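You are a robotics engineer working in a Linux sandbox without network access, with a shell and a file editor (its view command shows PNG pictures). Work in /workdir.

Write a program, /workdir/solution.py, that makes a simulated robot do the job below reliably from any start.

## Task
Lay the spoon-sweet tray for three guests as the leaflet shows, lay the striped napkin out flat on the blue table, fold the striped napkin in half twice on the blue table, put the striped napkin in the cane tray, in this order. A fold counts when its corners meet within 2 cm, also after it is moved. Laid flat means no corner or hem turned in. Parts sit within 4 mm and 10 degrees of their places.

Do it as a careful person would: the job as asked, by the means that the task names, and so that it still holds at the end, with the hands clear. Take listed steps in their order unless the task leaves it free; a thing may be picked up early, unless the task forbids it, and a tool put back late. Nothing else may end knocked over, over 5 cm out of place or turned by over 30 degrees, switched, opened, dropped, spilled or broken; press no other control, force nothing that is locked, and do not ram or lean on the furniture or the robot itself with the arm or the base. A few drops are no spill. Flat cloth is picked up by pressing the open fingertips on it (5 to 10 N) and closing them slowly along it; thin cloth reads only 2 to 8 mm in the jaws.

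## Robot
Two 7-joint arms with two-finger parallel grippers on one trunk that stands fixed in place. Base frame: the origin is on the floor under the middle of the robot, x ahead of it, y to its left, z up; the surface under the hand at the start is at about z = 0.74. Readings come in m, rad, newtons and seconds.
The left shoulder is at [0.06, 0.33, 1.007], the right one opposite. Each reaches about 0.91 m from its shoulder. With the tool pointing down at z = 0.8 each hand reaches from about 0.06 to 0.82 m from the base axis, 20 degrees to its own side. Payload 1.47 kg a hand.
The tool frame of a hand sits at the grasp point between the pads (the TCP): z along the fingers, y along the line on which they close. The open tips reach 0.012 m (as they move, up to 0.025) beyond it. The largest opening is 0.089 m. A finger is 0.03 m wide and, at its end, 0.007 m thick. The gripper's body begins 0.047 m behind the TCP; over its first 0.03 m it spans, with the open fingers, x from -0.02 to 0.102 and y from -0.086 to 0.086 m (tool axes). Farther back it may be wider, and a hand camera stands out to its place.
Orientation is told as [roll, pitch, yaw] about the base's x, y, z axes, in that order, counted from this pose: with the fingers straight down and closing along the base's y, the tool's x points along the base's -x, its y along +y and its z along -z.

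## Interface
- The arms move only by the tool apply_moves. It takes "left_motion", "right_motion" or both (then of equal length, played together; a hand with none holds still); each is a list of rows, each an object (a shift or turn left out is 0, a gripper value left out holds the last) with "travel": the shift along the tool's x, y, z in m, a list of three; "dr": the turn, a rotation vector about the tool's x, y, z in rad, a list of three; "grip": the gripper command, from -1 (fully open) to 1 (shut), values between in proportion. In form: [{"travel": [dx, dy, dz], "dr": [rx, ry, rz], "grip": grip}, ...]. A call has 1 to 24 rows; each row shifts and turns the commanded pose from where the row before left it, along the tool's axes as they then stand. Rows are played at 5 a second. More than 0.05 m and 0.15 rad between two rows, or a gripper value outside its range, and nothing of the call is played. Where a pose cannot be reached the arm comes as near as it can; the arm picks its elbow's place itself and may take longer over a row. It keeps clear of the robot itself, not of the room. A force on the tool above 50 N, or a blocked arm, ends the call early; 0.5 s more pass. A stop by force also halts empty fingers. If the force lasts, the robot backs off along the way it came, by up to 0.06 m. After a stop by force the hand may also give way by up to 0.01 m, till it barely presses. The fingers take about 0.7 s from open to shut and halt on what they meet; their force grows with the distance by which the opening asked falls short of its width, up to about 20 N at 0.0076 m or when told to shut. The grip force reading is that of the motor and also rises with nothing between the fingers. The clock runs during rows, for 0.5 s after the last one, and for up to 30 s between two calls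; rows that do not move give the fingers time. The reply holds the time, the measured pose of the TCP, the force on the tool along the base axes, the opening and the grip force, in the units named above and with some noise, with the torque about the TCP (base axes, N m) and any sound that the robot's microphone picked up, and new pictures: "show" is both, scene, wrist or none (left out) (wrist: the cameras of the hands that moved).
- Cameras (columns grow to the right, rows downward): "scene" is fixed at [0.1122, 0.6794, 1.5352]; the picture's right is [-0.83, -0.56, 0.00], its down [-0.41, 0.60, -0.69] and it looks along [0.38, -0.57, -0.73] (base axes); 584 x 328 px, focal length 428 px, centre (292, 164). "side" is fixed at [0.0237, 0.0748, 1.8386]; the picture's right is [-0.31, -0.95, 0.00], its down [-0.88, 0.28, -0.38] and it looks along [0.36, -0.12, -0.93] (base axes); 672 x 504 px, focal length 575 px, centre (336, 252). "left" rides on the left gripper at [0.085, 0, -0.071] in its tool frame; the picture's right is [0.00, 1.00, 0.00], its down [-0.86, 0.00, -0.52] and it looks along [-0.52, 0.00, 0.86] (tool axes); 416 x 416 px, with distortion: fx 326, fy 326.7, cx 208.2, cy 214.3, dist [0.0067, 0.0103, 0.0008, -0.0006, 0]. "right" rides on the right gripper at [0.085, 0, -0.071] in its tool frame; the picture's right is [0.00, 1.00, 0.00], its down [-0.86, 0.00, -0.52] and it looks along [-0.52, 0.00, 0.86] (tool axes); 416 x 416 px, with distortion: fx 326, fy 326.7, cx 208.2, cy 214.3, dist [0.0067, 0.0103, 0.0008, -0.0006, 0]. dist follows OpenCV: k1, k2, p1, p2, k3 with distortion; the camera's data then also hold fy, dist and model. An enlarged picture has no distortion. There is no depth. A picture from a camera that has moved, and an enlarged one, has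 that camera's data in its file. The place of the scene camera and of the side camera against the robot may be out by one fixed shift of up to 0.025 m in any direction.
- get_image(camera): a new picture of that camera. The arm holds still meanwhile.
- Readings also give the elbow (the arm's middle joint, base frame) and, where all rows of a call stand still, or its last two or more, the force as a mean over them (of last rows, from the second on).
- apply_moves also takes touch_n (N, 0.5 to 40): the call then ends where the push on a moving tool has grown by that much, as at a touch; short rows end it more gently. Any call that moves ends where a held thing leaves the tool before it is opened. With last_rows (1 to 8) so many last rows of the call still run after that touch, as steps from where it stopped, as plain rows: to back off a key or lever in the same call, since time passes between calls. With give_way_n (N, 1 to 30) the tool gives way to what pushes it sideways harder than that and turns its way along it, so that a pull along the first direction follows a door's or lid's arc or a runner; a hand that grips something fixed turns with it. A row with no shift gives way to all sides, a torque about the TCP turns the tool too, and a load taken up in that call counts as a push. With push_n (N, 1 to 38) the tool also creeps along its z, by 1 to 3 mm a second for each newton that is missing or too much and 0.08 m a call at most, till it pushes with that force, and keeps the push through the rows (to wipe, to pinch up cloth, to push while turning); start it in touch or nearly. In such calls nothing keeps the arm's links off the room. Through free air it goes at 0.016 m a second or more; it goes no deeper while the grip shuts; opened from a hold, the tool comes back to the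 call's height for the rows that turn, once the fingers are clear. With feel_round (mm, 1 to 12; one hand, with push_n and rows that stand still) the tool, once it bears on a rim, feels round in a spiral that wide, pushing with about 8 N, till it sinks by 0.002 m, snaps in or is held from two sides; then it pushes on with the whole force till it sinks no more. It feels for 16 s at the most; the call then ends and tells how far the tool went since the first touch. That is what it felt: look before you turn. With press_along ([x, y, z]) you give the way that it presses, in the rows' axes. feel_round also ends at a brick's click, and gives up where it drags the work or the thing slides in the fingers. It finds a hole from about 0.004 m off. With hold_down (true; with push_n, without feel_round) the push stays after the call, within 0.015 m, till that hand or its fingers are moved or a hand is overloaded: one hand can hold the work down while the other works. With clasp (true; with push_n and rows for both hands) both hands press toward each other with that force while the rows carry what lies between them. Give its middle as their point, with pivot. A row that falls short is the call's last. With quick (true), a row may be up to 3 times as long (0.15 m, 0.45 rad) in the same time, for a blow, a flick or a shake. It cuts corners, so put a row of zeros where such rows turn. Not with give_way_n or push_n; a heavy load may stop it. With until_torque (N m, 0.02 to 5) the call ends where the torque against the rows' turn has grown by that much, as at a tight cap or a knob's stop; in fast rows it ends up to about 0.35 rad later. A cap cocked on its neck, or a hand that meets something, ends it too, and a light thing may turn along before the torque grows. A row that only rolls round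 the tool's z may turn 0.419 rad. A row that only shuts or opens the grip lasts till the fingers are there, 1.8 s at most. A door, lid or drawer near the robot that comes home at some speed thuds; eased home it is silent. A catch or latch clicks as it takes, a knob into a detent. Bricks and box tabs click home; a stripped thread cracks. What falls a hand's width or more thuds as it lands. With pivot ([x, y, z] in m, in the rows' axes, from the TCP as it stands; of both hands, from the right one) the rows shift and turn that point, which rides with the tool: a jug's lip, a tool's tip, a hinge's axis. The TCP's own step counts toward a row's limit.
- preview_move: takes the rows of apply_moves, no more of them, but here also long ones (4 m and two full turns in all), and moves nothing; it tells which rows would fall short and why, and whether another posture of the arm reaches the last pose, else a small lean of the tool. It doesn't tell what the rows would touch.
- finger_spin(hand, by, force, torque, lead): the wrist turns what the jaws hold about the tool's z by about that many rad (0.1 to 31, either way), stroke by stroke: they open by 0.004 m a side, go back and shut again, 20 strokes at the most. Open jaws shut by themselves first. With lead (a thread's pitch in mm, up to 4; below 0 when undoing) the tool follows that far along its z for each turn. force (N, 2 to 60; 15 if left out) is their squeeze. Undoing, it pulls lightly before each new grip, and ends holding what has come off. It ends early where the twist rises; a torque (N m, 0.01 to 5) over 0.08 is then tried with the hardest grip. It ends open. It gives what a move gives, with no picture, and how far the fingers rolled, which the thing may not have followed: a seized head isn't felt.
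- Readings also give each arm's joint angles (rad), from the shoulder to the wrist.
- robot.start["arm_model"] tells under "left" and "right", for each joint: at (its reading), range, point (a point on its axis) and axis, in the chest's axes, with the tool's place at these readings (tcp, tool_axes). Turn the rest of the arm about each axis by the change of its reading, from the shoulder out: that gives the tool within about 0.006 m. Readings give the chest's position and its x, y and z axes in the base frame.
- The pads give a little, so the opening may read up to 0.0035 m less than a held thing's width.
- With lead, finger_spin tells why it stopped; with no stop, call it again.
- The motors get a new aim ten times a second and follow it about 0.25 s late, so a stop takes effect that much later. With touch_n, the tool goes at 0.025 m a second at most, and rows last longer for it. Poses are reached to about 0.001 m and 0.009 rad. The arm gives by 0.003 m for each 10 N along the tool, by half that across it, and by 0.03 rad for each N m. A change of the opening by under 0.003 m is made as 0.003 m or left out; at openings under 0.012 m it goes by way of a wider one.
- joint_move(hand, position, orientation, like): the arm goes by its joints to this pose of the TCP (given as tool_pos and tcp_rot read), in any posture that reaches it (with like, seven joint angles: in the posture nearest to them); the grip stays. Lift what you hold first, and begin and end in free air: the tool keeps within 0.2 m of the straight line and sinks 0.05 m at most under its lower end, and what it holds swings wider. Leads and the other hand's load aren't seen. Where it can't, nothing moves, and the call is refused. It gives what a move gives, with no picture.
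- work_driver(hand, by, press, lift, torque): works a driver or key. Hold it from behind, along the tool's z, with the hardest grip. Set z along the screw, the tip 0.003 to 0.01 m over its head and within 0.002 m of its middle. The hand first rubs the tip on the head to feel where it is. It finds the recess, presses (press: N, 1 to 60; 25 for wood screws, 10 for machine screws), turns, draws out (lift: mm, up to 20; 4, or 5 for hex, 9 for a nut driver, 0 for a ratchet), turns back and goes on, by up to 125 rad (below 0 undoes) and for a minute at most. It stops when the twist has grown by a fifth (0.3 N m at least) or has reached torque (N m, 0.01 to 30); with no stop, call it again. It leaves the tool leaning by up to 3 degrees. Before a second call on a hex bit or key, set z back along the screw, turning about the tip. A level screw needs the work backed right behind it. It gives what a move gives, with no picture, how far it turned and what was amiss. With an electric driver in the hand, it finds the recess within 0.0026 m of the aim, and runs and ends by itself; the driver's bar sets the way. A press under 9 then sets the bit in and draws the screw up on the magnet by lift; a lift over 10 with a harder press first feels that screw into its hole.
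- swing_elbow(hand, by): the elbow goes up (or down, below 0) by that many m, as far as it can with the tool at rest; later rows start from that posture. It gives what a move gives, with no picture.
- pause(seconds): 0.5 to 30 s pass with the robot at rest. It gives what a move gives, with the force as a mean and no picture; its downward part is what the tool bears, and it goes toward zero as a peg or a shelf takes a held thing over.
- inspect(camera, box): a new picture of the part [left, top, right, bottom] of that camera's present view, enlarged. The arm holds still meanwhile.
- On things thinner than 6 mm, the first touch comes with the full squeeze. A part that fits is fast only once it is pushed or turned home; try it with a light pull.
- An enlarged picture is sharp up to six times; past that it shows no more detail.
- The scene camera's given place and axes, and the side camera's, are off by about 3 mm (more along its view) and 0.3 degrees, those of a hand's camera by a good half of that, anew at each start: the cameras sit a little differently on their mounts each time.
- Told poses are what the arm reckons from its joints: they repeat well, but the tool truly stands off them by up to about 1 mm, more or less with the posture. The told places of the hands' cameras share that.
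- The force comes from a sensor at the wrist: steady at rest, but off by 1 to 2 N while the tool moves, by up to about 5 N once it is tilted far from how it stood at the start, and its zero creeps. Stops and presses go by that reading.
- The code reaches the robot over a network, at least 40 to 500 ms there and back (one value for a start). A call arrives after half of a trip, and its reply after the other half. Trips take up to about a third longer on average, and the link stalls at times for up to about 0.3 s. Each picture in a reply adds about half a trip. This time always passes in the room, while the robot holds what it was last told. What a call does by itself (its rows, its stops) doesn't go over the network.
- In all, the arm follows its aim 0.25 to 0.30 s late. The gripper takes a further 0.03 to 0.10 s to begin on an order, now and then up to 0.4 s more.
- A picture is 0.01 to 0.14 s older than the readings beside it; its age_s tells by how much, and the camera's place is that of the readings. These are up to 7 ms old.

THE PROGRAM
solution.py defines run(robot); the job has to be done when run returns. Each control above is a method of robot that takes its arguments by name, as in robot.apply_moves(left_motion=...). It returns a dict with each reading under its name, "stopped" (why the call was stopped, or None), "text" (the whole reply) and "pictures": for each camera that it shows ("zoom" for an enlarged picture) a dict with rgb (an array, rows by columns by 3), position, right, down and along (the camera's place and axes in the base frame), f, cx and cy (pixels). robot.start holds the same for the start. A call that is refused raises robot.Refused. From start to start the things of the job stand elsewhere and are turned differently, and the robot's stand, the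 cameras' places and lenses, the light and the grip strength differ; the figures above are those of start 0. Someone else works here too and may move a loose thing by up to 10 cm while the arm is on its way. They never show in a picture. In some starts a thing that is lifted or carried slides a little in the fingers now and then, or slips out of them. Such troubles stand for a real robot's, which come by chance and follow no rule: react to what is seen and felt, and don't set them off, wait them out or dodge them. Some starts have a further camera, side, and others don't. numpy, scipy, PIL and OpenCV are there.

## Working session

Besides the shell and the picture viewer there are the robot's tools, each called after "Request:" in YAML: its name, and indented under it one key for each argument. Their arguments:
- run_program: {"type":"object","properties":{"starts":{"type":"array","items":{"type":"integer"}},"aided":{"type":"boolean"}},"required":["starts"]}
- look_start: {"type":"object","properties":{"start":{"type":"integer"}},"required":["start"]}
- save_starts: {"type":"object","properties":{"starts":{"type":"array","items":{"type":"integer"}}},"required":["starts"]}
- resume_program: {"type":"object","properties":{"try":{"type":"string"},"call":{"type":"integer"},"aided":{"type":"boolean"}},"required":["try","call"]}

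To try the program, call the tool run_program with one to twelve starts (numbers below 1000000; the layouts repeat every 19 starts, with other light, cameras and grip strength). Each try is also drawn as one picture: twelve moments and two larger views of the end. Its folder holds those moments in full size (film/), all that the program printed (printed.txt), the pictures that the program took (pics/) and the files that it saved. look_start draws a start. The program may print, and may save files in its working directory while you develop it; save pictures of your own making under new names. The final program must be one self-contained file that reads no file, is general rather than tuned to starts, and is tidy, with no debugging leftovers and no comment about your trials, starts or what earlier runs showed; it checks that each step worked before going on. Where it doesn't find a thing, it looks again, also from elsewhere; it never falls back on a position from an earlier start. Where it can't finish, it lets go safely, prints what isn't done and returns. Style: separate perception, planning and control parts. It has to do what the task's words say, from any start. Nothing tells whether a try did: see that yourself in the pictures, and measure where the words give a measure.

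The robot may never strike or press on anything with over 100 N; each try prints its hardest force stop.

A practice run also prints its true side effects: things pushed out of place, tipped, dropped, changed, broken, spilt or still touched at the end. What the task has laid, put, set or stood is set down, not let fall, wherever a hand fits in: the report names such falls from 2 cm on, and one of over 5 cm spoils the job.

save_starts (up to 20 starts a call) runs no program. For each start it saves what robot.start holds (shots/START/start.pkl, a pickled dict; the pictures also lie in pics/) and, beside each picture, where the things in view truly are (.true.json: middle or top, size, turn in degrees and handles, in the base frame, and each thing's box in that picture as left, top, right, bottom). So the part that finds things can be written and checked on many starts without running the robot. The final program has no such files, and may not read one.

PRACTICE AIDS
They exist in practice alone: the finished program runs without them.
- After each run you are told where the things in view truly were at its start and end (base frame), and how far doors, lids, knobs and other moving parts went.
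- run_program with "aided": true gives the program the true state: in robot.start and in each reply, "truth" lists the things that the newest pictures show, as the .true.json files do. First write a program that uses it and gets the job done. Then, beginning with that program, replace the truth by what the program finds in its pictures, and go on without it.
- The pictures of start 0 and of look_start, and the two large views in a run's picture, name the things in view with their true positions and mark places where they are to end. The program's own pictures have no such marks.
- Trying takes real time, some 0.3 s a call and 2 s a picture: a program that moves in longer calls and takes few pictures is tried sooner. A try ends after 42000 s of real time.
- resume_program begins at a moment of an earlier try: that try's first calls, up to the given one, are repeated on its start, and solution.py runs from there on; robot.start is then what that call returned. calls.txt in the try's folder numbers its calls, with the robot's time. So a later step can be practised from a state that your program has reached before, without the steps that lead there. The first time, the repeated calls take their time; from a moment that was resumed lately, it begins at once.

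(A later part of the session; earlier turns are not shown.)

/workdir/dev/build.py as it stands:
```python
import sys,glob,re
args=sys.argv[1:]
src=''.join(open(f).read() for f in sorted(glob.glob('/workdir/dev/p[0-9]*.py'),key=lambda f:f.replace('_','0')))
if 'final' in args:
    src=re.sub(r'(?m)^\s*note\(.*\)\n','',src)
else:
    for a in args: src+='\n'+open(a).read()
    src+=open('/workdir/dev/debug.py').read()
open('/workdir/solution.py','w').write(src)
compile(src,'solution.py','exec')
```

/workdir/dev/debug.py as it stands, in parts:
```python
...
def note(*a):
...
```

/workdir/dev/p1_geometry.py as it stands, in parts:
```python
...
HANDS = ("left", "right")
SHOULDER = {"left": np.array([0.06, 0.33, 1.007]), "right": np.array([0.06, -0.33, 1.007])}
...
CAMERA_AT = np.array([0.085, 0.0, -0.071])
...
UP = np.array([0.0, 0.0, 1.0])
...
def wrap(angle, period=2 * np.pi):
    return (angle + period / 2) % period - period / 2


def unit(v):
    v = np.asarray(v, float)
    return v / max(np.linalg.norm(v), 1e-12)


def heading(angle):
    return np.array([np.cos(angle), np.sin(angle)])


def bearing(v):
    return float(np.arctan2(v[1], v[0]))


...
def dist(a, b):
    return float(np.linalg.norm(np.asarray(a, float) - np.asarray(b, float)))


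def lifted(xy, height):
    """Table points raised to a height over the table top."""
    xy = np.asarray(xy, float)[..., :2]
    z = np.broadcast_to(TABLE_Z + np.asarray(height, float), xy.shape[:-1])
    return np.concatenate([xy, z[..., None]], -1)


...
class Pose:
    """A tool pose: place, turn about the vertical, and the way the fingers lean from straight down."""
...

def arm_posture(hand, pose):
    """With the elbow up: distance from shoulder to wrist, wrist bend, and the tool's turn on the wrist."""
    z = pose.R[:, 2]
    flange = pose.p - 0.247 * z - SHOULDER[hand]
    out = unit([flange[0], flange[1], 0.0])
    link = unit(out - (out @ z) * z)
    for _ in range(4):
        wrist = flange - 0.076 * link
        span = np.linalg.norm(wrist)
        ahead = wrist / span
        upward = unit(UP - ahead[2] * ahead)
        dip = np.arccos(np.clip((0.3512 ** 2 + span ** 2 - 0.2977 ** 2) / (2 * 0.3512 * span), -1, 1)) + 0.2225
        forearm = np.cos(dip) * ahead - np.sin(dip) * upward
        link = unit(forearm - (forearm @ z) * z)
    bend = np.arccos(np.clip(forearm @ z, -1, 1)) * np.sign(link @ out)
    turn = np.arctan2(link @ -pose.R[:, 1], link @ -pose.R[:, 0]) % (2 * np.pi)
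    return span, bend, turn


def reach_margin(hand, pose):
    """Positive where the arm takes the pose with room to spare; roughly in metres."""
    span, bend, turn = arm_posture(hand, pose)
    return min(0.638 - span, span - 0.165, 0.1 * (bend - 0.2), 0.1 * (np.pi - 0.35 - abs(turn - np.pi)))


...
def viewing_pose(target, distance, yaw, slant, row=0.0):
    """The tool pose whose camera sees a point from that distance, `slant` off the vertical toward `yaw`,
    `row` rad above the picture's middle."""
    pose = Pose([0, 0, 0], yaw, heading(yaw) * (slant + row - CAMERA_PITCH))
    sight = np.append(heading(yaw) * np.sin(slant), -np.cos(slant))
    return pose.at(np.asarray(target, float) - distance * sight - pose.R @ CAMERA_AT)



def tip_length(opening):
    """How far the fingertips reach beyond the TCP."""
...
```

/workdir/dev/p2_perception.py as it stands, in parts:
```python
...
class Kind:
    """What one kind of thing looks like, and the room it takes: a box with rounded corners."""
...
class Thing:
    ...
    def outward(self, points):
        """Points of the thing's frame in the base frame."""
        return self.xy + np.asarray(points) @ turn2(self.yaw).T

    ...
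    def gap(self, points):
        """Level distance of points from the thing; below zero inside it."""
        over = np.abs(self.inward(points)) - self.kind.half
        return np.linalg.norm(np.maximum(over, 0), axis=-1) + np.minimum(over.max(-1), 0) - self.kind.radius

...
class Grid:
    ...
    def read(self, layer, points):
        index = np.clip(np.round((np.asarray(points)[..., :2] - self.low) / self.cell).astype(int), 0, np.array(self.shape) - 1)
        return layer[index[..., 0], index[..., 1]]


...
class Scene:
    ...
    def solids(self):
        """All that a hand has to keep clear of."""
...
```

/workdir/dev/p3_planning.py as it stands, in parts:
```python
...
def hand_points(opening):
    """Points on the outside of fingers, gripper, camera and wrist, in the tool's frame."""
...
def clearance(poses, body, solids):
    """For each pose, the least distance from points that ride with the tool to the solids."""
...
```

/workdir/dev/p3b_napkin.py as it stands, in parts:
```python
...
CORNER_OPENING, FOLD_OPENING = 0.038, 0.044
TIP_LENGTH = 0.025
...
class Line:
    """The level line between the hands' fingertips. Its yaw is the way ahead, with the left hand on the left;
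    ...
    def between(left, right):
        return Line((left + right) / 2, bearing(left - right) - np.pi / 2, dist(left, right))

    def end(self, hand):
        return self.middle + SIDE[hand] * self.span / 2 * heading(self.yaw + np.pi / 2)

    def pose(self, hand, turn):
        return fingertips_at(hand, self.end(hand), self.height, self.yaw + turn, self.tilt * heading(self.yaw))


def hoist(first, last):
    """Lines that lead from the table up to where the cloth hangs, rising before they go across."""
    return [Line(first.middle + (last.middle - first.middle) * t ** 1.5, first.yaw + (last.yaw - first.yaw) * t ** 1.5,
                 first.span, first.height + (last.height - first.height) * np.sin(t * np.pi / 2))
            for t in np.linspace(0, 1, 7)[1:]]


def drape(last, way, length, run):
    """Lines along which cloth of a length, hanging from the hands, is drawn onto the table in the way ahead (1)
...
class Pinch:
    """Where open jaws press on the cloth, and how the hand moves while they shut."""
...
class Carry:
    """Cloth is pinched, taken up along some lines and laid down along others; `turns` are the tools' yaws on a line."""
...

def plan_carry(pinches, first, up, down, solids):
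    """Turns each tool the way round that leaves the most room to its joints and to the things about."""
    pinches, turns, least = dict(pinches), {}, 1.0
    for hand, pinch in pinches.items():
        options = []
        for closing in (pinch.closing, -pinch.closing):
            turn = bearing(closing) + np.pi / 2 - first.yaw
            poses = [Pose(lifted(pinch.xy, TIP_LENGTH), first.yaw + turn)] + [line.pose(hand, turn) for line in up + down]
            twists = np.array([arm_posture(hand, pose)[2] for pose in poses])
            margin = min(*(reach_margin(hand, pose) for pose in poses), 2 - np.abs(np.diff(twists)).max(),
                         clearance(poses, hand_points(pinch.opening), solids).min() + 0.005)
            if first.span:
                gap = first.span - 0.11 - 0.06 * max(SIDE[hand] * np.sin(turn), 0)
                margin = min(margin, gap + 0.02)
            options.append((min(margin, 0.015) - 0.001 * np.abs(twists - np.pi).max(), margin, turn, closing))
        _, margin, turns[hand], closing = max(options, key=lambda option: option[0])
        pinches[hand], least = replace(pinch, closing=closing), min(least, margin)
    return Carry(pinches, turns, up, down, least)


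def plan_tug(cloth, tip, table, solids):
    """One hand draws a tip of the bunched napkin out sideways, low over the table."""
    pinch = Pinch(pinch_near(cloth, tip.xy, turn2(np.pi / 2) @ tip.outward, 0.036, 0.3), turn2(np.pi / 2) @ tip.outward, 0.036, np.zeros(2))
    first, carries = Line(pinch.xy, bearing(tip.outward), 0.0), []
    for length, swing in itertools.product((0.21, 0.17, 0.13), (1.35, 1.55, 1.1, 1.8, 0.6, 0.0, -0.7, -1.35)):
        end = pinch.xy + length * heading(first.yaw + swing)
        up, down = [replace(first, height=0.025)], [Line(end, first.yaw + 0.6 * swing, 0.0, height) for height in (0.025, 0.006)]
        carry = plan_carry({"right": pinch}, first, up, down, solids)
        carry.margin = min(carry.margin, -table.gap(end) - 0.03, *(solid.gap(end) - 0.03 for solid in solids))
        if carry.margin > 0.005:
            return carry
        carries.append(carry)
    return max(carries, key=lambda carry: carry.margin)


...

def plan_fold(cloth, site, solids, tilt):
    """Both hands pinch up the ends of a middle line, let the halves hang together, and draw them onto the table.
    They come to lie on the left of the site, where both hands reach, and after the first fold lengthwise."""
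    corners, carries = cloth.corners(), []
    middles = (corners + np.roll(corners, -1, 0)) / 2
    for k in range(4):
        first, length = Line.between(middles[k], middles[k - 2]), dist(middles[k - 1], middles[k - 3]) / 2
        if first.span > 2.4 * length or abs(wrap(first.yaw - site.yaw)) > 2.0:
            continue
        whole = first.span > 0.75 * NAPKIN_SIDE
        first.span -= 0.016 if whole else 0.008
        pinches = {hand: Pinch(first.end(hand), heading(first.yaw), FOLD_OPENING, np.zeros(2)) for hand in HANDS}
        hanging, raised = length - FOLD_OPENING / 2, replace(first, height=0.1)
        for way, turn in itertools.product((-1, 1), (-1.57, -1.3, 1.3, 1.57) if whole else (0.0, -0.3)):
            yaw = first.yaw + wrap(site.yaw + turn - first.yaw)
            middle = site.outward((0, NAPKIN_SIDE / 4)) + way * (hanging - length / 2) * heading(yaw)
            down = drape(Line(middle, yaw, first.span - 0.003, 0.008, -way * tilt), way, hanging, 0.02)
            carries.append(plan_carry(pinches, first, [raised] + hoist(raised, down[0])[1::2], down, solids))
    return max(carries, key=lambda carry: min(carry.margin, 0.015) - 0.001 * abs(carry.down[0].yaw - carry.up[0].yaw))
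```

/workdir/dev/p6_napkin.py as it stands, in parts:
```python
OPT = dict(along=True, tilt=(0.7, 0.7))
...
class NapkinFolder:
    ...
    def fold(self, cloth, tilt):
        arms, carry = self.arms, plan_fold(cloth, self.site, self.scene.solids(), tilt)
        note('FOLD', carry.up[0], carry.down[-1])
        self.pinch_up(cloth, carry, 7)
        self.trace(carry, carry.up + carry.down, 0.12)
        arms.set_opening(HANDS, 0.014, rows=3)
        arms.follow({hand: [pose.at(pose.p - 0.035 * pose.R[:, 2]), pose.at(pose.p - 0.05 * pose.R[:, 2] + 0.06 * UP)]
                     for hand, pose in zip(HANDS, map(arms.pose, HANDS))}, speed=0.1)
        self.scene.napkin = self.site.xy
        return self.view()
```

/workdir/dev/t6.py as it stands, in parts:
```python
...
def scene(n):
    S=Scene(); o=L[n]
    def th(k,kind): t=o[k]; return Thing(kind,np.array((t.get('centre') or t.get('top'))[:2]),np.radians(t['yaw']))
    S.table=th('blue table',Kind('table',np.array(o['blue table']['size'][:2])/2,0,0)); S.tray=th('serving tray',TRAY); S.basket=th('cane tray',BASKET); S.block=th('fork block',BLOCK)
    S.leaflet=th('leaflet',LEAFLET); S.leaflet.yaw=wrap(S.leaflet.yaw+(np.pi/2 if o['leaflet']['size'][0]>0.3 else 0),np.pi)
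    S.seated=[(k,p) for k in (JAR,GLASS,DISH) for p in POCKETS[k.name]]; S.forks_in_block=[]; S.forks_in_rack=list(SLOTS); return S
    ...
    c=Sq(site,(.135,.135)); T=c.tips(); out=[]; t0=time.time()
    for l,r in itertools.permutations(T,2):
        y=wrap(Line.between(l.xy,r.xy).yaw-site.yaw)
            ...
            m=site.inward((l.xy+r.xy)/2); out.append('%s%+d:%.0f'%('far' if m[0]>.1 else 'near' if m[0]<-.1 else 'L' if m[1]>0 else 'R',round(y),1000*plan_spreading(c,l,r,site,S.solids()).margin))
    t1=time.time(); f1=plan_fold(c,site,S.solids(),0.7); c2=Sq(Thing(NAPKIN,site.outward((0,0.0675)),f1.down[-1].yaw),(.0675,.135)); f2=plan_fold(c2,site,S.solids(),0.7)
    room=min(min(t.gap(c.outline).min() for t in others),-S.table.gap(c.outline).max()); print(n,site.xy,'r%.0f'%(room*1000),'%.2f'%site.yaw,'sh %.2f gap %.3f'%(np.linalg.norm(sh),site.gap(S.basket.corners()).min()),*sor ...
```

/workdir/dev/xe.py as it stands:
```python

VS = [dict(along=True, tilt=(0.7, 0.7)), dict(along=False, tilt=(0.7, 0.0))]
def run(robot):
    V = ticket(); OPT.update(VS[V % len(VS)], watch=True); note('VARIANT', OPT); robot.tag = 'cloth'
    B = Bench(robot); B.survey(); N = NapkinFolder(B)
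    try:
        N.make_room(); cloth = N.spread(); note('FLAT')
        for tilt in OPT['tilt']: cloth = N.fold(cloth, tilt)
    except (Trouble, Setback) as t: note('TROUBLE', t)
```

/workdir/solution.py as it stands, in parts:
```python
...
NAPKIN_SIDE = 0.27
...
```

```bash
cd /workdir && python3 - <<'E'
f='/workdir/dev/p3b_napkin.py'; s=open(f).read()
a=s.index('def plan_fold(')
s=s[:a]+'''def fold_pinches(line):
    return {hand: Pinch(line.end(hand), heading(line.yaw), FOLD_OPENING, np.zeros(2)) for hand in HANDS}


def plan_fold(cloth, site, table, solids, tilt):
    """Both hands pinch up the ends of a middle line, let the halves hang together, and draw them onto the table:
    on the left of the site, where both hands reach, and turned so that they can take the next middle line."""
    corners, options, best = cloth.corners(), [], None
    middles = (corners + np.roll(corners, -1, 0)) / 2
    for k in range(4):
        first, length = Line.between(middles[k], middles[k - 2]), dist(middles[k - 1], middles[k - 3]) / 2
        if first.span < 2.4 * length and abs(wrap(first.yaw - site.yaw)) < 2.2:
            first.span -= 0.016 if first.span > 0.75 * NAPKIN_SIDE else 0.008
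            if plan_carry(fold_pinches(first), first, [], [], solids).margin > -0.005:
                options += [(first, length, *choice) for choice in itertools.product(
                    np.linspace(-1.75, 1.75, 15), (-1, 1), (0.06, 0.1, 0.02), (1.0, 0.7))]
    for first, length, swing, way, aside, part in sorted(options, key=lambda o: abs(o[2]) + 8 * (1 - o[5]) + 10 * abs(o[4] - 0.06)):
        half = Thing(Kind("napkin", (length / 2, first.span / 2 + 0.008), 0.0, 0.0), site.outward((0, aside)), first.yaw + swing)
        margin = min(-table.gap(half.corners()).max() - 0.005, *(solid.gap(half.corners()).min() - 0.01 for solid in solids))
        if first.span > 0.75 * NAPKIN_SIDE and margin > 0:
            lines = [Line(half.xy, half.yaw + turn, length - 0.008) for turn in (-np.pi / 2, np.pi / 2)]
            margin = max(plan_carry(fold_pinches(line), line, [], [], solids).margin for line in lines) - 0.005
        if best and margin < min(best.margin, 0.01):
            continue
        hanging, raised = length - FOLD_OPENING / 2, replace(first, height=0.1)
        last = Line(half.outward((way * (hanging - length / 2), 0)), half.yaw, first.span - 0.003, 0.008, -way * tilt * part)
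        down = drape(last, way, hanging, 0.02)
        carry = plan_carry(fold_pinches(first), first, [raised] + hoist(raised, down[0])[1::2], down, solids)
        carry.margin = min(carry.margin, margin)
        if best is None or carry.margin > best.margin:
            best = carry
        if best.margin > 0.008:
            break
    return best
'''
s=s.replace("2 - np.abs(np.diff(twists)).max(),","2 - np.abs(np.diff(twists)).max(initial=0),")
open(f,'w').write(s)
f='/workdir/dev/p6_napkin.py'; s=open(f).read()
s=s.replace("plan_fold(cloth, self.site, self.scene.solids(), tilt)","plan_fold(cloth, self.site, self.scene.table, self.scene.solids(), tilt)").replace("note('FOLD', carry.up[0], carry.down[-1])","note('FOLD', carry.up[0], carry.down[-1], carry.margin)")
open(f,'w').write(s)
f='/workdir/dev/t6.py'; s=open(f).read()
s=s.replace("site,S.solids(),0.7","site,S.table,S.solids(),0.7").replace("Thing(NAPKIN,site.outward((0,0.0675)),f1.down[-1].yaw)","Thing(NAPKIN,f1.down[-1].middle+np.sign(f1.down[-1].tilt)*0.0455*heading(f1.down[-1].yaw),f1.down[-1].yaw)").replace("for l,r in itertools.permutations(T,2):","for l,r in []:").replace("f1 %.0f y%.1f t%.1f'%(f1.margin*1000,","f1 %.0f y%.1f>%.1f t%.1f'%(f1.margin*1000,wrap(f1.up[0].yaw-site.yaw),")
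open(f,'w').write(s)
E
export OMP_NUM_THREADS=1; python3 dev/t6.py
```

```text
0 [ 0.448 -0.24 ] r26 0.50 sh 0.14 gap 0.083 | f1 25 y-0.0>0.2 t0.7 f2 14 y1.8>2.1 t-0.7 0.0 0.5
1 [ 0.496 -0.144] r21 -0.00 sh 0.08 gap 0.081 | f1 23 y1.6>1.3 t0.7 f2 7 y-0.3>0.2 t-0.5 0.0 4.0
2 [ 0.468 -0.188] r25 0.15 sh 0.09 gap 0.084 | f1 22 y1.6>1.3 t-0.7 f2 7 y-0.3>-0.3 t-0.5 0.0 4.4
3 [ 0.488 -0.072] r45 0.15 sh 0.02 gap 0.080 | f1 31 y1.6>1.6 t0.7 f2 27 y0.0>0.0 t-0.5 0.0 2.0
4 [ 0.496 -0.156] r21 -0.00 sh 0.06 gap 0.081 | f1 17 y1.6>1.3 t0.7 f2 7 y-0.3>-0.0 t-0.5 0.0 4.3
5 [ 0.448 -0.24 ] r75 0.50 sh 0.27 gap 0.080 | f1 11 y-0.0>-0.0 t-0.7 f2 14 y1.6>2.1 t-0.7 0.0 0.5
6 [ 0.524 -0.204] r20 0.25 sh 0.05 gap 0.082 | f1 21 y0.0>0.5 t0.7 f2 21 y2.1>2.6 t-0.7 0.0 1.2
7 [ 0.52 -0.14] r21 0.20 sh 0.06 gap 0.080 | f1 13 y0.0>0.8 t0.7 f2 0 y-0.8>-0.3 t-0.5 0.0 4.8
8 [ 0.496 -0.1  ] r21 -0.00 sh 0.10 gap 0.081 | f1 31 y1.6>1.6 t0.7 f2 13 y-0.0>0.2 t-0.5 0.0 2.2
9 [ 0.428 -0.272] r51 0.55 sh 0.14 gap 0.086 | f1 22 y0.0>0.0 t0.7 f2 21 y1.6>2.1 t-0.7 0.0 0.5
10 [ 0.448 -0.24 ] r76 0.50 sh 0.15 gap 0.080 | f1 21 y-0.0>-0.0 t-0.7 f2 14 y1.6>2.1 t-0.7 0.0 0.5
11 [ 0.416 -0.292] r36 0.50 sh 0.09 gap 0.083 | f1 21 y-0.0>-0.0 t0.7 f2 20 y1.6>2.1 t-0.7 0.0 0.5
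12 [ 0.48  -0.156] r22 0.30 sh 0.17 gap 0.081 | f1 22 y-0.0>0.5 t0.7 f2 9 y2.1>2.3 t-0.7 0.0 1.1
13 [ 0.404 -0.308] r32 0.50 sh 0.20 gap 0.087 | f1 13 y-0.0>-0.0 t0.7 f2 10 y1.6>2.1 t-0.7 0.0 0.8
14 [ 0.488 -0.112] r30 0.25 sh 0.17 gap 0.086 | f1 13 y1.6>1.1 t0.7 f2 12 y-0.5>-0.2 t-0.5 0.0 2.9
15 [ 0.54  -0.292] r12 0.65 sh 0.15 gap 0.081 | f1 11 y-0.0>0.5 t-0.7 f2 -16 y-1.1>-0.8 t0.5 0.0 5.8
16 [ 0.48 -0.16] r22 0.30 sh 0.11 gap 0.082 | f1 18 y-0.0>0.5 t0.7 f2 10 y2.1>2.3 t-0.7 0.0 1.9
17 [ 0.444 -0.248] r72 0.50 sh 0.11 gap 0.080 | f1 15 y-0.0>-0.0 t-0.7 f2 15 y1.6>2.1 t-0.7 0.0 0.5
18 [ 0.496 -0.316] r19 0.60 sh 0.11 gap 0.082 | f1 26 y0.0>0.0 t0.7 f2 14 y1.6>2.1 t-0.7 0.0 1.1
```

```bash
cd /workdir && python3 - <<'E'
f='/workdir/dev/p1_geometry.py'; s=open(f).read()
a=s.index('def arm_posture('); b=s.index('def reach_margin(')
s=s[:a]+'''def arm_links(hand, pose):
    """With the elbow up: the wrist's place from the shoulder, and the ways of the forearm and of the link after it."""
    z = pose.R[:, 2]
    flange = pose.p - 0.247 * z - SHOULDER[hand]
    out = unit([flange[0], flange[1], 0.0])
    link = unit(out - (out @ z) * z)
    for _ in range(4):
        wrist = flange - 0.076 * link
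        span = np.linalg.norm(wrist)
        ahead = wrist / span
        upward = unit(UP - ahead[2] * ahead)
        dip = np.arccos(np.clip((0.3512 ** 2 + span ** 2 - 0.2977 ** 2) / (2 * 0.3512 * span), -1, 1)) + 0.2225
        forearm = np.cos(dip) * ahead - np.sin(dip) * upward
        link = unit(forearm - (forearm @ z) * z)
    return wrist, forearm, link


def arm_posture(hand, pose):
    """The distance from shoulder to wrist, the wrist's bend, and the tool's turn on the wrist."""
    wrist, forearm, link = arm_links(hand, pose)
    bend = np.arccos(np.clip(forearm @ pose.R[:, 2], -1, 1)) * np.sign(link[:2] @ wrist[:2])
    turn = np.arctan2(link @ -pose.R[:, 1], link @ -pose.R[:, 0]) % (2 * np.pi)
    return np.linalg.norm(wrist), bend, turn


def arms_apart(poses):
    """The room between the two forearms, wrists and hands."""
    points, radii = [], np.array([0.055] * 7 + [0.05, 0.045, 0.025])
    for hand in HANDS:
        pose, (wrist, forearm, _) = poses[hand], arm_links(hand, poses[hand])
        points.append(np.vstack([SHOULDER[hand] + wrist - np.outer((0.28, 0.21, 0.14, 0.07, 0.0), forearm),
                                 pose.p - np.outer((0.247, 0.18, 0.12, 0.07), pose.R[:, 2]), pose.p + pose.R @ CAMERA_AT]))
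    return (np.linalg.norm(points[0][:, None] - points[1], axis=-1) - radii[:, None] - radii).min()


'''+s[b:]
s=s.replace("@ CAMERA_AT)\n\n\n\n","@ CAMERA_AT)\n\n\n")
open(f,'w').write(s)
f='/workdir/dev/p3b_napkin.py'; s=open(f).read()
a=s.index('def plan_carry('); b=s.index('def plan_tug(')
s=s[:a]+'''def plan_carry(pinches, first, up, down, solids):
    """Turns each tool the way round that leaves the most room to its joints, to the things about and to the other arm."""
    options, best = {hand: [] for hand in pinches}, None
    for (hand, pinch), sign in itertools.product(pinches.items(), (1, -1)):
        turn = bearing(sign * pinch.closing) + np.pi / 2 - first.yaw
        poses = [Pose(lifted(pinch.xy, TIP_LENGTH), first.yaw + turn)] + [line.pose(hand, turn) for line in up + down]
        twists = np.array([arm_posture(hand, pose)[2] for pose in poses])
        margin = min(*(reach_margin(hand, pose) for pose in poses), 2 - np.abs(np.diff(twists)).max(initial=0),
                     clearance(poses, hand_points(pinch.opening), solids).min() + 0.005)
        options[hand].append((replace(pinch, closing=sign * pinch.closing), turn, poses, margin, np.abs(twists - np.pi).max()))
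    for choice in itertools.product(*options.values()):
        chosen, turns, tracks, margins, twists = zip(*choice)
        apart = [arms_apart(dict(zip(pinches, poses))) for poses in zip(*tracks) if len(poses) == 2]
        margin = min([*margins, *apart])
        merit = min(margin, 0.015) - 0.001 * sum(twists)
        if best is None or merit > best[0]:
            best = merit, Carry(dict(zip(pinches, chosen)), dict(zip(pinches, turns)), up, down, margin)
    return best[1]


'''+s[b:]
open(f,'w').write(s)
E
export OMP_NUM_THREADS=1; python3 dev/t6.py
```

```text
0 [ 0.448 -0.24 ] r26 0.50 sh 0.14 gap 0.083 | f1 11 y-0.0>0.5 t0.7 f2 6 y-1.1>-0.6 t-0.5 0.0 6.4
1 [ 0.496 -0.144] r21 -0.00 sh 0.08 gap 0.081 | f1 11 y1.6>1.3 t0.7 f2 7 y-0.3>0.2 t-0.5 0.0 5.6
2 [ 0.468 -0.188] r25 0.15 sh 0.09 gap 0.084 | f1 11 y-0.0>0.7 t0.7 f2 7 y-0.8>-0.3 t-0.5 0.0 6.9
3 [ 0.488 -0.072] r45 0.15 sh 0.02 gap 0.080 | f1 11 y-1.6>-1.3 t0.7 f2 -32 y0.2>-1.3 t-0.5 0.0 6.4
4 [ 0.496 -0.156] r21 -0.00 sh 0.06 gap 0.081 | f1 9 y1.6>1.3 t0.7 f2 7 y-0.3>-0.0 t-0.5 0.0 5.8
5 [ 0.448 -0.24 ] r75 0.50 sh 0.27 gap 0.080 | f1 11 y-0.0>0.5 t0.7 f2 13 y-1.1>-0.6 t-0.5 0.0 4.3
6 [ 0.524 -0.204] r20 0.25 sh 0.05 gap 0.082 | f1 10 y0.0>0.8 t0.7 f2 -2 y-0.8>-0.1 t-0.5 0.0 6.9
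7 [ 0.52 -0.14] r21 0.20 sh 0.06 gap 0.080 | f1 10 y0.0>0.8 t0.7 f2 0 y-0.8>-0.3 t-0.5 0.0 6.0
8 [ 0.496 -0.1  ] r21 -0.00 sh 0.10 gap 0.081 | f1 12 y1.6>1.6 t0.7 f2 13 y-0.0>0.2 t-0.5 0.0 2.9
9 [ 0.428 -0.272] r51 0.55 sh 0.14 gap 0.086 | f1 11 y0.0>0.3 t0.7 f2 7 y-1.3>-0.6 t-0.5 0.0 6.0
10 [ 0.448 -0.24 ] r76 0.50 sh 0.15 gap 0.080 | f1 11 y-0.0>0.5 t0.7 f2 13 y-1.1>-0.6 t-0.5 0.0 4.2
11 [ 0.416 -0.292] r36 0.50 sh 0.09 gap 0.083 | f1 11 y-0.0>0.2 t0.7 f2 4 y-1.3>-0.6 t-0.5 0.0 6.2
12 [ 0.48  -0.156] r22 0.30 sh 0.17 gap 0.081 | f1 11 y-1.6>-2.1 t0.7 f2 8 y-0.5>-0.5 t-0.5 0.0 3.9
13 [ 0.404 -0.308] r32 0.50 sh 0.20 gap 0.087 | f1 11 y-0.0>0.2 t0.7 f2 2 y-1.3>-0.6 t-0.5 0.0 6.4
14 [ 0.488 -0.112] r30 0.25 sh 0.17 gap 0.086 | f1 11 y0.0>1.0 t0.7 f2 13 y-0.6>-0.3 t-0.5 0.0 4.9
15 [ 0.54  -0.292] r12 0.65 sh 0.15 gap 0.081 | f1 11 y-0.0>0.5 t-0.7 f2 -16 y-1.1>-0.8 t0.5 0.0 6.8
16 [ 0.48 -0.16] r22 0.30 sh 0.11 gap 0.082 | f1 11 y-0.0>0.7 t0.7 f2 4 y-0.8>-0.3 t-0.5 0.0 6.8
17 [ 0.444 -0.248] r72 0.50 sh 0.11 gap 0.080 | f1 11 y-0.0>0.5 t0.7 f2 13 y-1.1>-0.6 t-0.5 0.0 4.4
18 [ 0.496 -0.316] r19 0.60 sh 0.11 gap 0.082 | f1 12 y0.0>0.5 t-0.7 f2 -21 y-1.1>-0.3 t-0.7 0.0 6.7
```

```bash
cd /workdir
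rm -f dev/tickets/*; python3 dev/build.py dev/xe.py
```

```text
(no output)
```

Request:
run_program:
  starts: [150,151,152,153,154,155,156,157]
  aided: true

```text
start 150: the program ran to its end; ended at 234 s after 118 calls; force stops 0; side effects: ss napkin is still touched; picture: runs/026_start150/film.png
truly, at the start (base frame, m): serving tray middle [0.507, 0.156, 0.761], turned -95.0 degrees; guest glass middle [0.638, 0.519, 0.778], turned -131.0 degrees; sweet dish middle [0.284, 0.322, 0.756], turned -142.0 degrees; sweet fork middle [0.256, 0.06, 0.8], turned -107.0 degrees; guest glass middle [0.552, 0.442, 0.778], turned 3.0 degrees; sweet dish middle [0.427, 0.437, 0.756], turned -121.0 degrees; sweet fork middle [0.249, 0.037, 0.8], turned -107.0 degrees; guest glass middle [0.383, 0.543, 0.778], turned 5.0 degrees; sweet dish middle [0.269, 0.227, 0.756], turned 175.0 degrees; sweet fork middle [0.247, 0.013, 0.8], turned -107.0 degrees; fig sweet jar middle [0.368, 0.13, 0.774], turned 1.0 degrees; striped napkin middle [0.403, -0.171, 0.755], its own corners [[0.322, -0.084, 0.741], [0.347, -0.137, 0.741], [0.49, -0.233, 0.741], [0.5, -0.122, 0.741]], 31% lying open; blue table top [0.555, 0.0, 0.74], turned 90.0 degrees; cane tray top [0.397, -0.445, 0.745], turned 77.0 degrees; fork block middle [0.251, 0.036, 0.757], turned -107.0 degrees; cane tray middle [0.397, -0.445, 0.751], turned -103.0 degrees
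truly, at the end (base frame, m): serving tray middle [0.507, 0.156, 0.761], turned -95.0 degrees; guest glass middle [0.638, 0.519, 0.778], turned -131.0 degrees; sweet dish middle [0.284, 0.322, 0.756], turned -142.0 degrees; sweet fork middle [0.256, 0.06, 0.8], turned -107.0 degrees; guest glass middle [0.552, 0.442, 0.778], turned 3.0 degrees; sweet dish middle [0.427, 0.437, 0.756], turned -121.0 degrees; sweet fork middle [0.249, 0.037, 0.8], turned -107.0 degrees; guest glass middle [0.383, 0.543, 0.778], turned 5.0 degrees; sweet dish middle [0.269, 0.227, 0.756], turned 175.0 degrees; sweet fork middle [0.247, 0.013, 0.8], turned -107.0 degrees; fig sweet jar middle [0.368, 0.13, 0.774], turned 1.0 degrees; striped napkin middle [0.25, 0.165, 0.752], its own corners [[0.159, 0.188, 0.747], [0.228, 0.203, 0.741], [0.34, 0.06, 0.741], [0.321, 0.151, 0.741]], 30% lying open; blue table top [0.555, 0.0, 0.74], turned 90.0 degrees; cane tray top [0.372, -0.553, 0.745], turned 76.0 degrees; fork block middle [0.251, 0.036, 0.757], turned -107.0 degrees

start 151: the program ran to its end; ended at 694 s after 183 calls; force stops 0; side effects: none; picture: runs/026_start151/film.png
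truly, at the start (base frame, m): serving tray middle [0.61, 0.044, 0.761], turned -83.0 degrees; guest glass middle [0.68, 0.445, 0.778], turned -64.0 degrees; sweet dish middle [0.379, 0.39, 0.756], turned -71.0 degrees; sweet fork middle [0.32, 0.073, 0.8], turned -84.0 degrees; guest glass middle [0.56, 0.486, 0.778], turned 107.0 degrees; sweet dish middle [0.408, 0.141, 0.756], turned -152.0 degrees; sweet fork middle [0.323, 0.049, 0.8], turned -84.0 degrees; guest glass middle [0.659, 0.363, 0.778], turned 64.0 degrees; sweet dish middle [0.45, 0.236, 0.756], turned -89.0 degrees; sweet fork middle [0.33, 0.026, 0.8], turned -84.0 degrees; fig sweet jar middle [0.553, 0.373, 0.774], turned 169.0 degrees; striped napkin middle [0.572, -0.213, 0.755], its own corners [[0.482, -0.139, 0.743], [0.51, -0.182, 0.741], [0.656, -0.252, 0.741], [0.622, -0.133, 0.741]], 30% lying open; blue table top [0.655, -0.05, 0.74], turned 90.0 degrees; cane tray top [0.582, -0.518, 0.745], turned 118.0 degrees; fork block middle [0.325, 0.049, 0.757], turned -84.0 degrees
truly, at the end (base frame, m): serving tray middle [0.61, 0.044, 0.761], turned -83.0 degrees; guest glass middle [0.68, 0.445, 0.778], turned -64.0 degrees; sweet dish middle [0.379, 0.39, 0.756], turned -71.0 degrees; sweet fork middle [0.32, 0.073, 0.8], turned -84.0 degrees; guest glass middle [0.56, 0.486, 0.778], turned 107.0 degrees; sweet dish middle [0.408, 0.141, 0.756], turned -152.0 degrees; sweet fork middle [0.323, 0.049, 0.8], turned -84.0 degrees; guest glass middle [0.659, 0.363, 0.778], turned 64.0 degrees; sweet dish middle [0.45, 0.236, 0.756], turned -89.0 degrees; sweet fork middle [0.33, 0.026, 0.8], turned -84.0 degrees; fig sweet jar middle [0.553, 0.373, 0.774], turned 169.0 degrees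; striped napkin middle [0.451, -0.257, 0.746], its own corners [[0.549, -0.265, 0.741], [0.548, -0.262, 0.746], [0.534, -0.258, 0.741], [0.531, -0.276, 0.741]], 26% lying open; blue table top [0.655, -0.05, 0.74], turned 90.0 degrees; cane tray top [0.576, -0.609, 0.745], turned 118.0 degrees

start 152: the program ran to its end; ended at 1150 s after 330 calls; force stops 0; side effects: none; picture: runs/026_start152/film.png
truly, at the start (base frame, m): serving tray middle [0.536, 0.117, 0.761], turned -98.0 degrees; guest glass middle [0.41, 0.405, 0.778], turned 129.0 degrees; sweet dish middle [0.271, 0.227, 0.756], turned 111.0 degrees; sweet fork middle [0.344, 0.09, 0.8], turned -78.0 degrees; guest glass middle [0.54, 0.428, 0.778], turned 31.0 degrees; sweet dish middle [0.361, 0.3, 0.756], turned -75.0 degrees; sweet fork middle [0.349, 0.066, 0.8], turned -78.0 degrees; guest glass middle [0.496, 0.326, 0.778], turned 56.0 degrees; sweet dish middle [0.449, -0.097, 0.756], turned -111.0 degrees; sweet fork middle [0.359, 0.044, 0.8], turned -78.0 degrees; fig sweet jar middle [0.374, 0.199, 0.774], turned 131.0 degrees; striped napkin middle [0.468, -0.205, 0.755], its own corners [[0.357, -0.154, 0.741], [0.399, -0.19, 0.741], [0.548, -0.212, 0.741], [0.526, -0.111, 0.742]], 32% lying open; blue table top [0.605, -0.05, 0.74], turned 90.0 degrees; cane tray top [0.466, -0.45, 0.745], turned 128.0 degrees; fork block middle [0.352, 0.067, 0.757], turned -78.0 degrees
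truly, at the end (base frame, m): serving tray middle [0.536, 0.117, 0.761], turned -98.0 degrees; guest glass middle [0.41, 0.405, 0.778], turned 129.0 degrees; sweet dish middle [0.271, 0.227, 0.756], turned 111.0 degrees; sweet fork middle [0.344, 0.09, 0.8], turned -78.0 degrees; guest glass middle [0.54, 0.428, 0.778], turned 31.0 degrees; sweet dish middle [0.361, 0.3, 0.756], turned -75.0 degrees; sweet fork middle [0.349, 0.066, 0.8], turned -78.0 degrees; guest glass middle [0.496, 0.326, 0.778], turned 56.0 degrees; sweet dish middle [0.449, -0.097, 0.756], turned -111.0 degrees; sweet fork middle [0.359, 0.044, 0.8], turned -78.0 degrees; fig sweet jar middle [0.374, 0.199, 0.774], turned 131.0 degrees; striped napkin middle [0.416, -0.305, 0.743], its own corners [[0.511, -0.134, 0.744], [0.248, -0.216, 0.744], [0.315, -0.469, 0.743], [0.582, -0.404, 0.741]], 95% lying open; blue table top [0.605, -0.05, 0.74], turned 90.0 degrees; cane tray top [0.51, -0.632, 0.745], turned 128.0 degrees; cane tray middle [0.51, -0.632, 0.751], turned -52.0 degrees; fork block middle [0.352, 0.067, 0.757], turned -78.0 degrees

start 153: the program crashed; ended at 538 s after 162 calls; force stops 0; side effects: none; picture: runs/026_start153/film.png
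truly, at the start (base frame, m): serving tray middle [0.639, 0.168, 0.761], turned -98.0 degrees; guest glass middle [0.553, 0.379, 0.778], turned 1.0 degrees; sweet dish middle [0.465, 0.142, 0.756], turned -66.0 degrees; sweet fork middle [0.371, 0.147, 0.8], turned -94.0 degrees; guest glass middle [0.655, 0.409, 0.778], turned 173.0 degrees; sweet dish middle [0.732, 0.514, 0.756], turned -83.0 degrees; sweet fork middle [0.369, 0.124, 0.8], turned -94.0 degrees; guest glass middle [0.408, 0.441, 0.778], turned 123.0 degrees; sweet dish middle [0.44, 0.342, 0.756], turned 71.0 degrees; sweet fork middle [0.373, 0.099, 0.8], turned -94.0 degrees; fig sweet jar middle [0.42, -0.049, 0.774], turned -66.0 degrees; striped napkin middle [0.553, -0.135, 0.755], its own corners [[0.462, -0.07, 0.741], [0.481, -0.1, 0.741], [0.651, -0.175, 0.741], [0.624, -0.059, 0.741]], 31% lying open; blue table top [0.705, 0.05, 0.74], turned 90.0 degrees; cane tray top [0.606, -0.383, 0.745], turned 85.0 degrees; fork block middle [0.372, 0.123, 0.757], turned -94.0 degrees; cane tray middle [0.606, -0.383, 0.751], turned -95.0 degrees
truly, at the end (base frame, m): serving tray middle [0.639, 0.168, 0.761], turned -98.0 degrees; guest glass middle [0.553, 0.379, 0.778], turned 1.0 degrees; sweet dish middle [0.465, 0.142, 0.756], turned -66.0 degrees; sweet fork middle [0.371, 0.147, 0.8], turned -94.0 degrees; guest glass middle [0.655, 0.409, 0.778], turned 173.0 degrees; sweet dish middle [0.732, 0.514, 0.756], turned -83.0 degrees; sweet fork middle [0.369, 0.124, 0.8], turned -94.0 degrees; guest glass middle [0.408, 0.441, 0.778], turned 123.0 degrees; sweet dish middle [0.44, 0.342, 0.756], turned 71.0 degrees; sweet fork middle [0.373, 0.099, 0.8], turned -94.0 degrees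; fig sweet jar middle [0.42, -0.049, 0.774], turned -66.0 degrees; striped napkin middle [0.492, -0.122, 0.747], its own corners [[0.632, -0.107, 0.752], [0.636, -0.112, 0.752], [0.411, -0.074, 0.821], [0.418, -0.072, 0.813]], 44% lying open; blue table top [0.705, 0.05, 0.74], turned 90.0 degrees; cane tray top [0.643, -0.551, 0.745], turned 85.0 degrees; fork block middle [0.372, 0.123, 0.757], turned -94.0 degrees
Traceback (most recent call last):
  File "solution.py", line 1716, in run
    _SPY.append(Spy(robot)); return _run(_SPY[0])
                                    ~~~~^^^^^^^^^
  File "solution.py", line 1654, in run
    for tilt in OPT['tilt']: cloth = N.fold(cloth, tilt)
                                     ~~~~~~^^^^^^^^^^^^^
  File "solution.py", line 1627, in fold
    note('FOLD', carry.up[0], carry.down[-1], carry.margin)
                 ^^^^^^^^
AttributeError: 'NoneType' object has no attribute 'up'

start 154: the program ran to its end; ended at 572 s after 196 calls; force stops 0; side effects: none; picture: runs/026_start154/film.png
truly, at the start (base frame, m): serving tray middle [0.552, 0.145, 0.761], turned -79.0 degrees; guest glass middle [0.343, 0.307, 0.778], turned -174.0 degrees; sweet dish middle [0.424, 0.538, 0.756], turned 131.0 degrees; sweet fork middle [0.377, 0.152, 0.8], turned -87.0 degrees; guest glass middle [0.507, 0.425, 0.778], turned -89.0 degrees; sweet dish middle [0.394, -0.043, 0.756], turned 73.0 degrees; sweet fork middle [0.378, 0.128, 0.8], turned -87.0 degrees; guest glass middle [0.56, 0.351, 0.778], turned -61.0 degrees; sweet dish middle [0.36, 0.407, 0.756], turned 65.0 degrees; sweet fork middle [0.385, 0.105, 0.8], turned -87.0 degrees; fig sweet jar middle [0.669, 0.389, 0.774], turned -111.0 degrees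; striped napkin middle [0.59, -0.135, 0.754], its own corners [[0.525, -0.038, 0.741], [0.532, -0.092, 0.741], [0.675, -0.209, 0.741], [0.687, -0.086, 0.742]], 31% lying open; blue table top [0.655, 0.05, 0.74], turned 90.0 degrees; cane tray top [0.504, -0.424, 0.745], turned 107.0 degrees; fork block middle [0.381, 0.129, 0.757], turned -87.0 degrees; cane tray middle [0.504, -0.424, 0.751], turned -73.0 degrees
truly, at the end (base frame, m): serving tray middle [0.552, 0.145, 0.761], turned -79.0 degrees; guest glass middle [0.343, 0.307, 0.778], turned -174.0 degrees; sweet dish middle [0.424, 0.538, 0.756], turned 131.0 degrees; sweet fork middle [0.377, 0.152, 0.8], turned -87.0 degrees; guest glass middle [0.507, 0.425, 0.778], turned -89.0 degrees; sweet dish middle [0.393, -0.042, 0.756], turned 70.0 degrees; sweet fork middle [0.378, 0.128, 0.8], turned -87.0 degrees; guest glass middle [0.56, 0.351, 0.778], turned -61.0 degrees; sweet dish middle [0.36, 0.407, 0.756], turned 65.0 degrees; sweet fork middle [0.385, 0.105, 0.8], turned -87.0 degrees; fig sweet jar middle [0.669, 0.389, 0.774], turned -111.0 degrees; striped napkin middle [0.457, -0.154, 0.746], its own corners [[0.533, -0.127, 0.741], [0.529, -0.13, 0.745], [0.539, -0.115, 0.741], [0.545, -0.12, 0.748]], 25% lying open; blue table top [0.655, 0.05, 0.74], turned 90.0 degrees; cane tray top [0.513, -0.534, 0.745], turned 107.0 degrees

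start 155: the program ran to its end; ended at 1047 s after 345 calls; force stops 0; side effects: none; picture: runs/026_start155/film.png
truly, at the start (base frame, m): serving tray middle [0.547, 0.307, 0.761], turned 179.0 degrees; guest glass middle [0.61, 0.614, 0.778], turned 96.0 degrees; sweet dish middle [0.35, 0.435, 0.756], turned -75.0 degrees; sweet fork middle [0.354, 0.165, 0.8], turned -88.0 degrees; guest glass middle [0.473, 0.483, 0.778], turned -132.0 degrees; sweet dish middle [0.442, 0.066, 0.756], turned 164.0 degrees; sweet fork middle [0.355, 0.141, 0.8], turned -88.0 degrees; guest glass middle [0.467, 0.592, 0.778], turned 16.0 degrees; sweet dish middle [0.344, 0.267, 0.756], turned 86.0 degrees; sweet fork middle [0.362, 0.117, 0.8], turned -88.0 degrees; fig sweet jar middle [0.541, 0.13, 0.774], turned 20.0 degrees; striped napkin middle [0.555, -0.143, 0.757], its own corners [[0.453, -0.093, 0.741], [0.492, -0.126, 0.74], [0.652, -0.17, 0.741], [0.611, -0.056, 0.744]], 31% lying open; blue table top [0.655, 0.05, 0.74], turned 90.0 degrees; cane tray top [0.518, -0.403, 0.745], turned 58.0 degrees; fork block middle [0.358, 0.141, 0.757], turned -88.0 degrees; cane tray middle [0.518, -0.403, 0.751], turned -122.0 degrees
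truly, at the end (base frame, m): serving tray middle [0.547, 0.307, 0.761], turned 179.0 degrees; guest glass middle [0.61, 0.614, 0.778], turned 96.0 degrees; sweet dish middle [0.35, 0.435, 0.756], turned -75.0 degrees; sweet fork middle [0.354, 0.165, 0.8], turned -88.0 degrees; guest glass middle [0.473, 0.483, 0.778], turned -132.0 degrees; sweet dish middle [0.442, 0.066, 0.756], turned 164.0 degrees; sweet fork middle [0.355, 0.141, 0.8], turned -88.0 degrees; guest glass middle [0.467, 0.592, 0.778], turned 16.0 degrees; sweet dish middle [0.344, 0.267, 0.756], turned 86.0 degrees; sweet fork middle [0.362, 0.117, 0.8], turned -88.0 degrees; fig sweet jar middle [0.574, 0.076, 0.774], turned 18.0 degrees; striped napkin middle [0.468, -0.138, 0.744], its own corners [[0.572, -0.033, 0.751], [0.324, -0.05, 0.741], [0.417, -0.272, 0.741], [0.611, -0.221, 0.741]], 80% lying open; blue table top [0.655, 0.05, 0.74], turned 90.0 degrees; cane tray top [0.522, -0.494, 0.745], turned 58.0 degrees; fork block middle [0.358, 0.141, 0.757], turned -88.0 degrees; cane tray middle [0.522, -0.494, 0.751], turned -122.0 degrees

start 156: the program ran to its end; ended at 764 s after 248 calls; force stops 0; side effects: none; picture: runs/026_start156/film.png
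truly, at the start (base frame, m): serving tray middle [0.659, 0.162, 0.761], turned -85.0 degrees; guest glass middle [0.589, 0.51, 0.778], turned -46.0 degrees; sweet dish middle [0.456, 0.215, 0.756], turned 45.0 degrees; sweet fork middle [0.368, 0.094, 0.8], turned -90.0 degrees; guest glass middle [0.738, 0.478, 0.778], turned 169.0 degrees; sweet dish middle [0.434, -0.114, 0.756], turned -166.0 degrees; sweet fork middle [0.368, 0.07, 0.8], turned -90.0 degrees; guest glass middle [0.579, 0.387, 0.778], turned 10.0 degrees; sweet dish middle [0.524, 0.105, 0.756], turned -177.0 degrees; sweet fork middle [0.374, 0.046, 0.8], turned -90.0 degrees; fig sweet jar middle [0.443, 0.466, 0.774], turned 85.0 degrees; striped napkin middle [0.571, -0.184, 0.756], its own corners [[0.468, -0.134, 0.742], [0.498, -0.181, 0.741], [0.658, -0.187, 0.741], [0.639, -0.099, 0.741]], 30% lying open; blue table top [0.705, 0.0, 0.74], turned 90.0 degrees; cane tray top [0.579, -0.453, 0.745], turned 126.0 degrees; fork block middle [0.371, 0.07, 0.757], turned -90.0 degrees
truly, at the end (base frame, m): serving tray middle [0.659, 0.162, 0.761], turned -85.0 degrees; guest glass middle [0.589, 0.51, 0.778], turned -46.0 degrees; sweet dish middle [0.456, 0.215, 0.756], turned 45.0 degrees; sweet fork middle [0.368, 0.094, 0.8], turned -90.0 degrees; guest glass middle [0.738, 0.478, 0.778], turned 169.0 degrees; sweet dish middle [0.434, -0.114, 0.756], turned -166.0 degrees; sweet fork middle [0.368, 0.07, 0.8], turned -90.0 degrees; guest glass middle [0.579, 0.387, 0.778], turned 10.0 degrees; sweet dish middle [0.524, 0.105, 0.756], turned -177.0 degrees; sweet fork middle [0.374, 0.046, 0.8], turned -90.0 degrees; fig sweet jar middle [0.443, 0.466, 0.774], turned 85.0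 degrees; striped napkin middle [0.536, -0.296, 0.744], its own corners [[0.349, -0.248, 0.747], [0.492, -0.462, 0.75], [0.69, -0.307, 0.741], [0.56, -0.191, 0.741]], 87% lying open; blue table top [0.705, 0.0, 0.74], turned 90.0 degrees; cane tray top [0.654, -0.583, 0.745], turned 126.0 degrees; cane tray middle [0.654, -0.583, 0.751], turned -54.0 degrees; fork block middle [0.371, 0.07, 0.757], turned -90.0 degrees

start 157: the program ran to its end; ended at 574 s after 210 calls; force stops 1, the hardest at 50 N; side effects: none; picture: runs/026_start157/film.png
truly, at the start (base frame, m): serving tray middle [0.5, 0.162, 0.761], turned -88.0 degrees; guest glass middle [0.548, 0.363, 0.778], turned 13.0 degrees; sweet dish middle [0.247, 0.571, 0.756], turned -149.0 degrees; sweet fork middle [0.229, 0.097, 0.8], turned -84.0 degrees; guest glass middle [0.446, 0.391, 0.778], turned -71.0 degrees; sweet dish middle [0.266, 0.238, 0.756], turned 27.0 degrees; sweet fork middle [0.232, 0.073, 0.8], turned -84.0 degrees; guest glass middle [0.665, 0.523, 0.778], turned -148.0 degrees; sweet dish middle [0.356, 0.393, 0.756], turned -42.0 degrees; sweet fork middle [0.239, 0.05, 0.8], turned -84.0 degrees; fig sweet jar middle [0.368, 0.093, 0.774], turned 10.0 degrees; striped napkin middle [0.443, -0.072, 0.755], its own corners [[0.349, -0.006, 0.741], [0.369, -0.031, 0.741], [0.537, -0.113, 0.741], [0.535, -0.006, 0.741]], 31% lying open; blue table top [0.555, 0.05, 0.74], turned 90.0 degrees; cane tray top [0.367, -0.377, 0.745], turned 111.0 degrees; fork block middle [0.234, 0.074, 0.757], turned -84.0 degrees; cane tray middle [0.367, -0.377, 0.751], turned -69.0 degrees
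truly, at the end (base frame, m): serving tray middle [0.5, 0.162, 0.761], turned -88.0 degrees; guest glass middle [0.548, 0.363, 0.778], turned 13.0 degrees; sweet dish middle [0.247, 0.571, 0.756], turned -149.0 degrees; sweet fork middle [0.229, 0.097, 0.8], turned -84.0 degrees; guest glass middle [0.446, 0.391, 0.778], turned -71.0 degrees; sweet dish middle [0.266, 0.238, 0.756], turned 27.0 degrees; sweet fork middle [0.232, 0.073, 0.8], turned -84.0 degrees; guest glass middle [0.665, 0.523, 0.778], turned -148.0 degrees; sweet dish middle [0.356, 0.393, 0.756], turned -42.0 degrees; sweet fork middle [0.239, 0.05, 0.8], turned -84.0 degrees; fig sweet jar middle [0.378, 0.242, 0.774], turned -9.0 degrees; striped napkin middle [0.388, -0.147, 0.743], its own corners [[0.334, -0.075, 0.742], [0.326, -0.078, 0.745], [0.333, -0.077, 0.751], [0.337, -0.076, 0.741]], 26% lying open; blue table top [0.555, 0.05, 0.74], turned 90.0 degrees; cane tray top [0.556, -0.553, 0.745], turned 111.0 degrees
```

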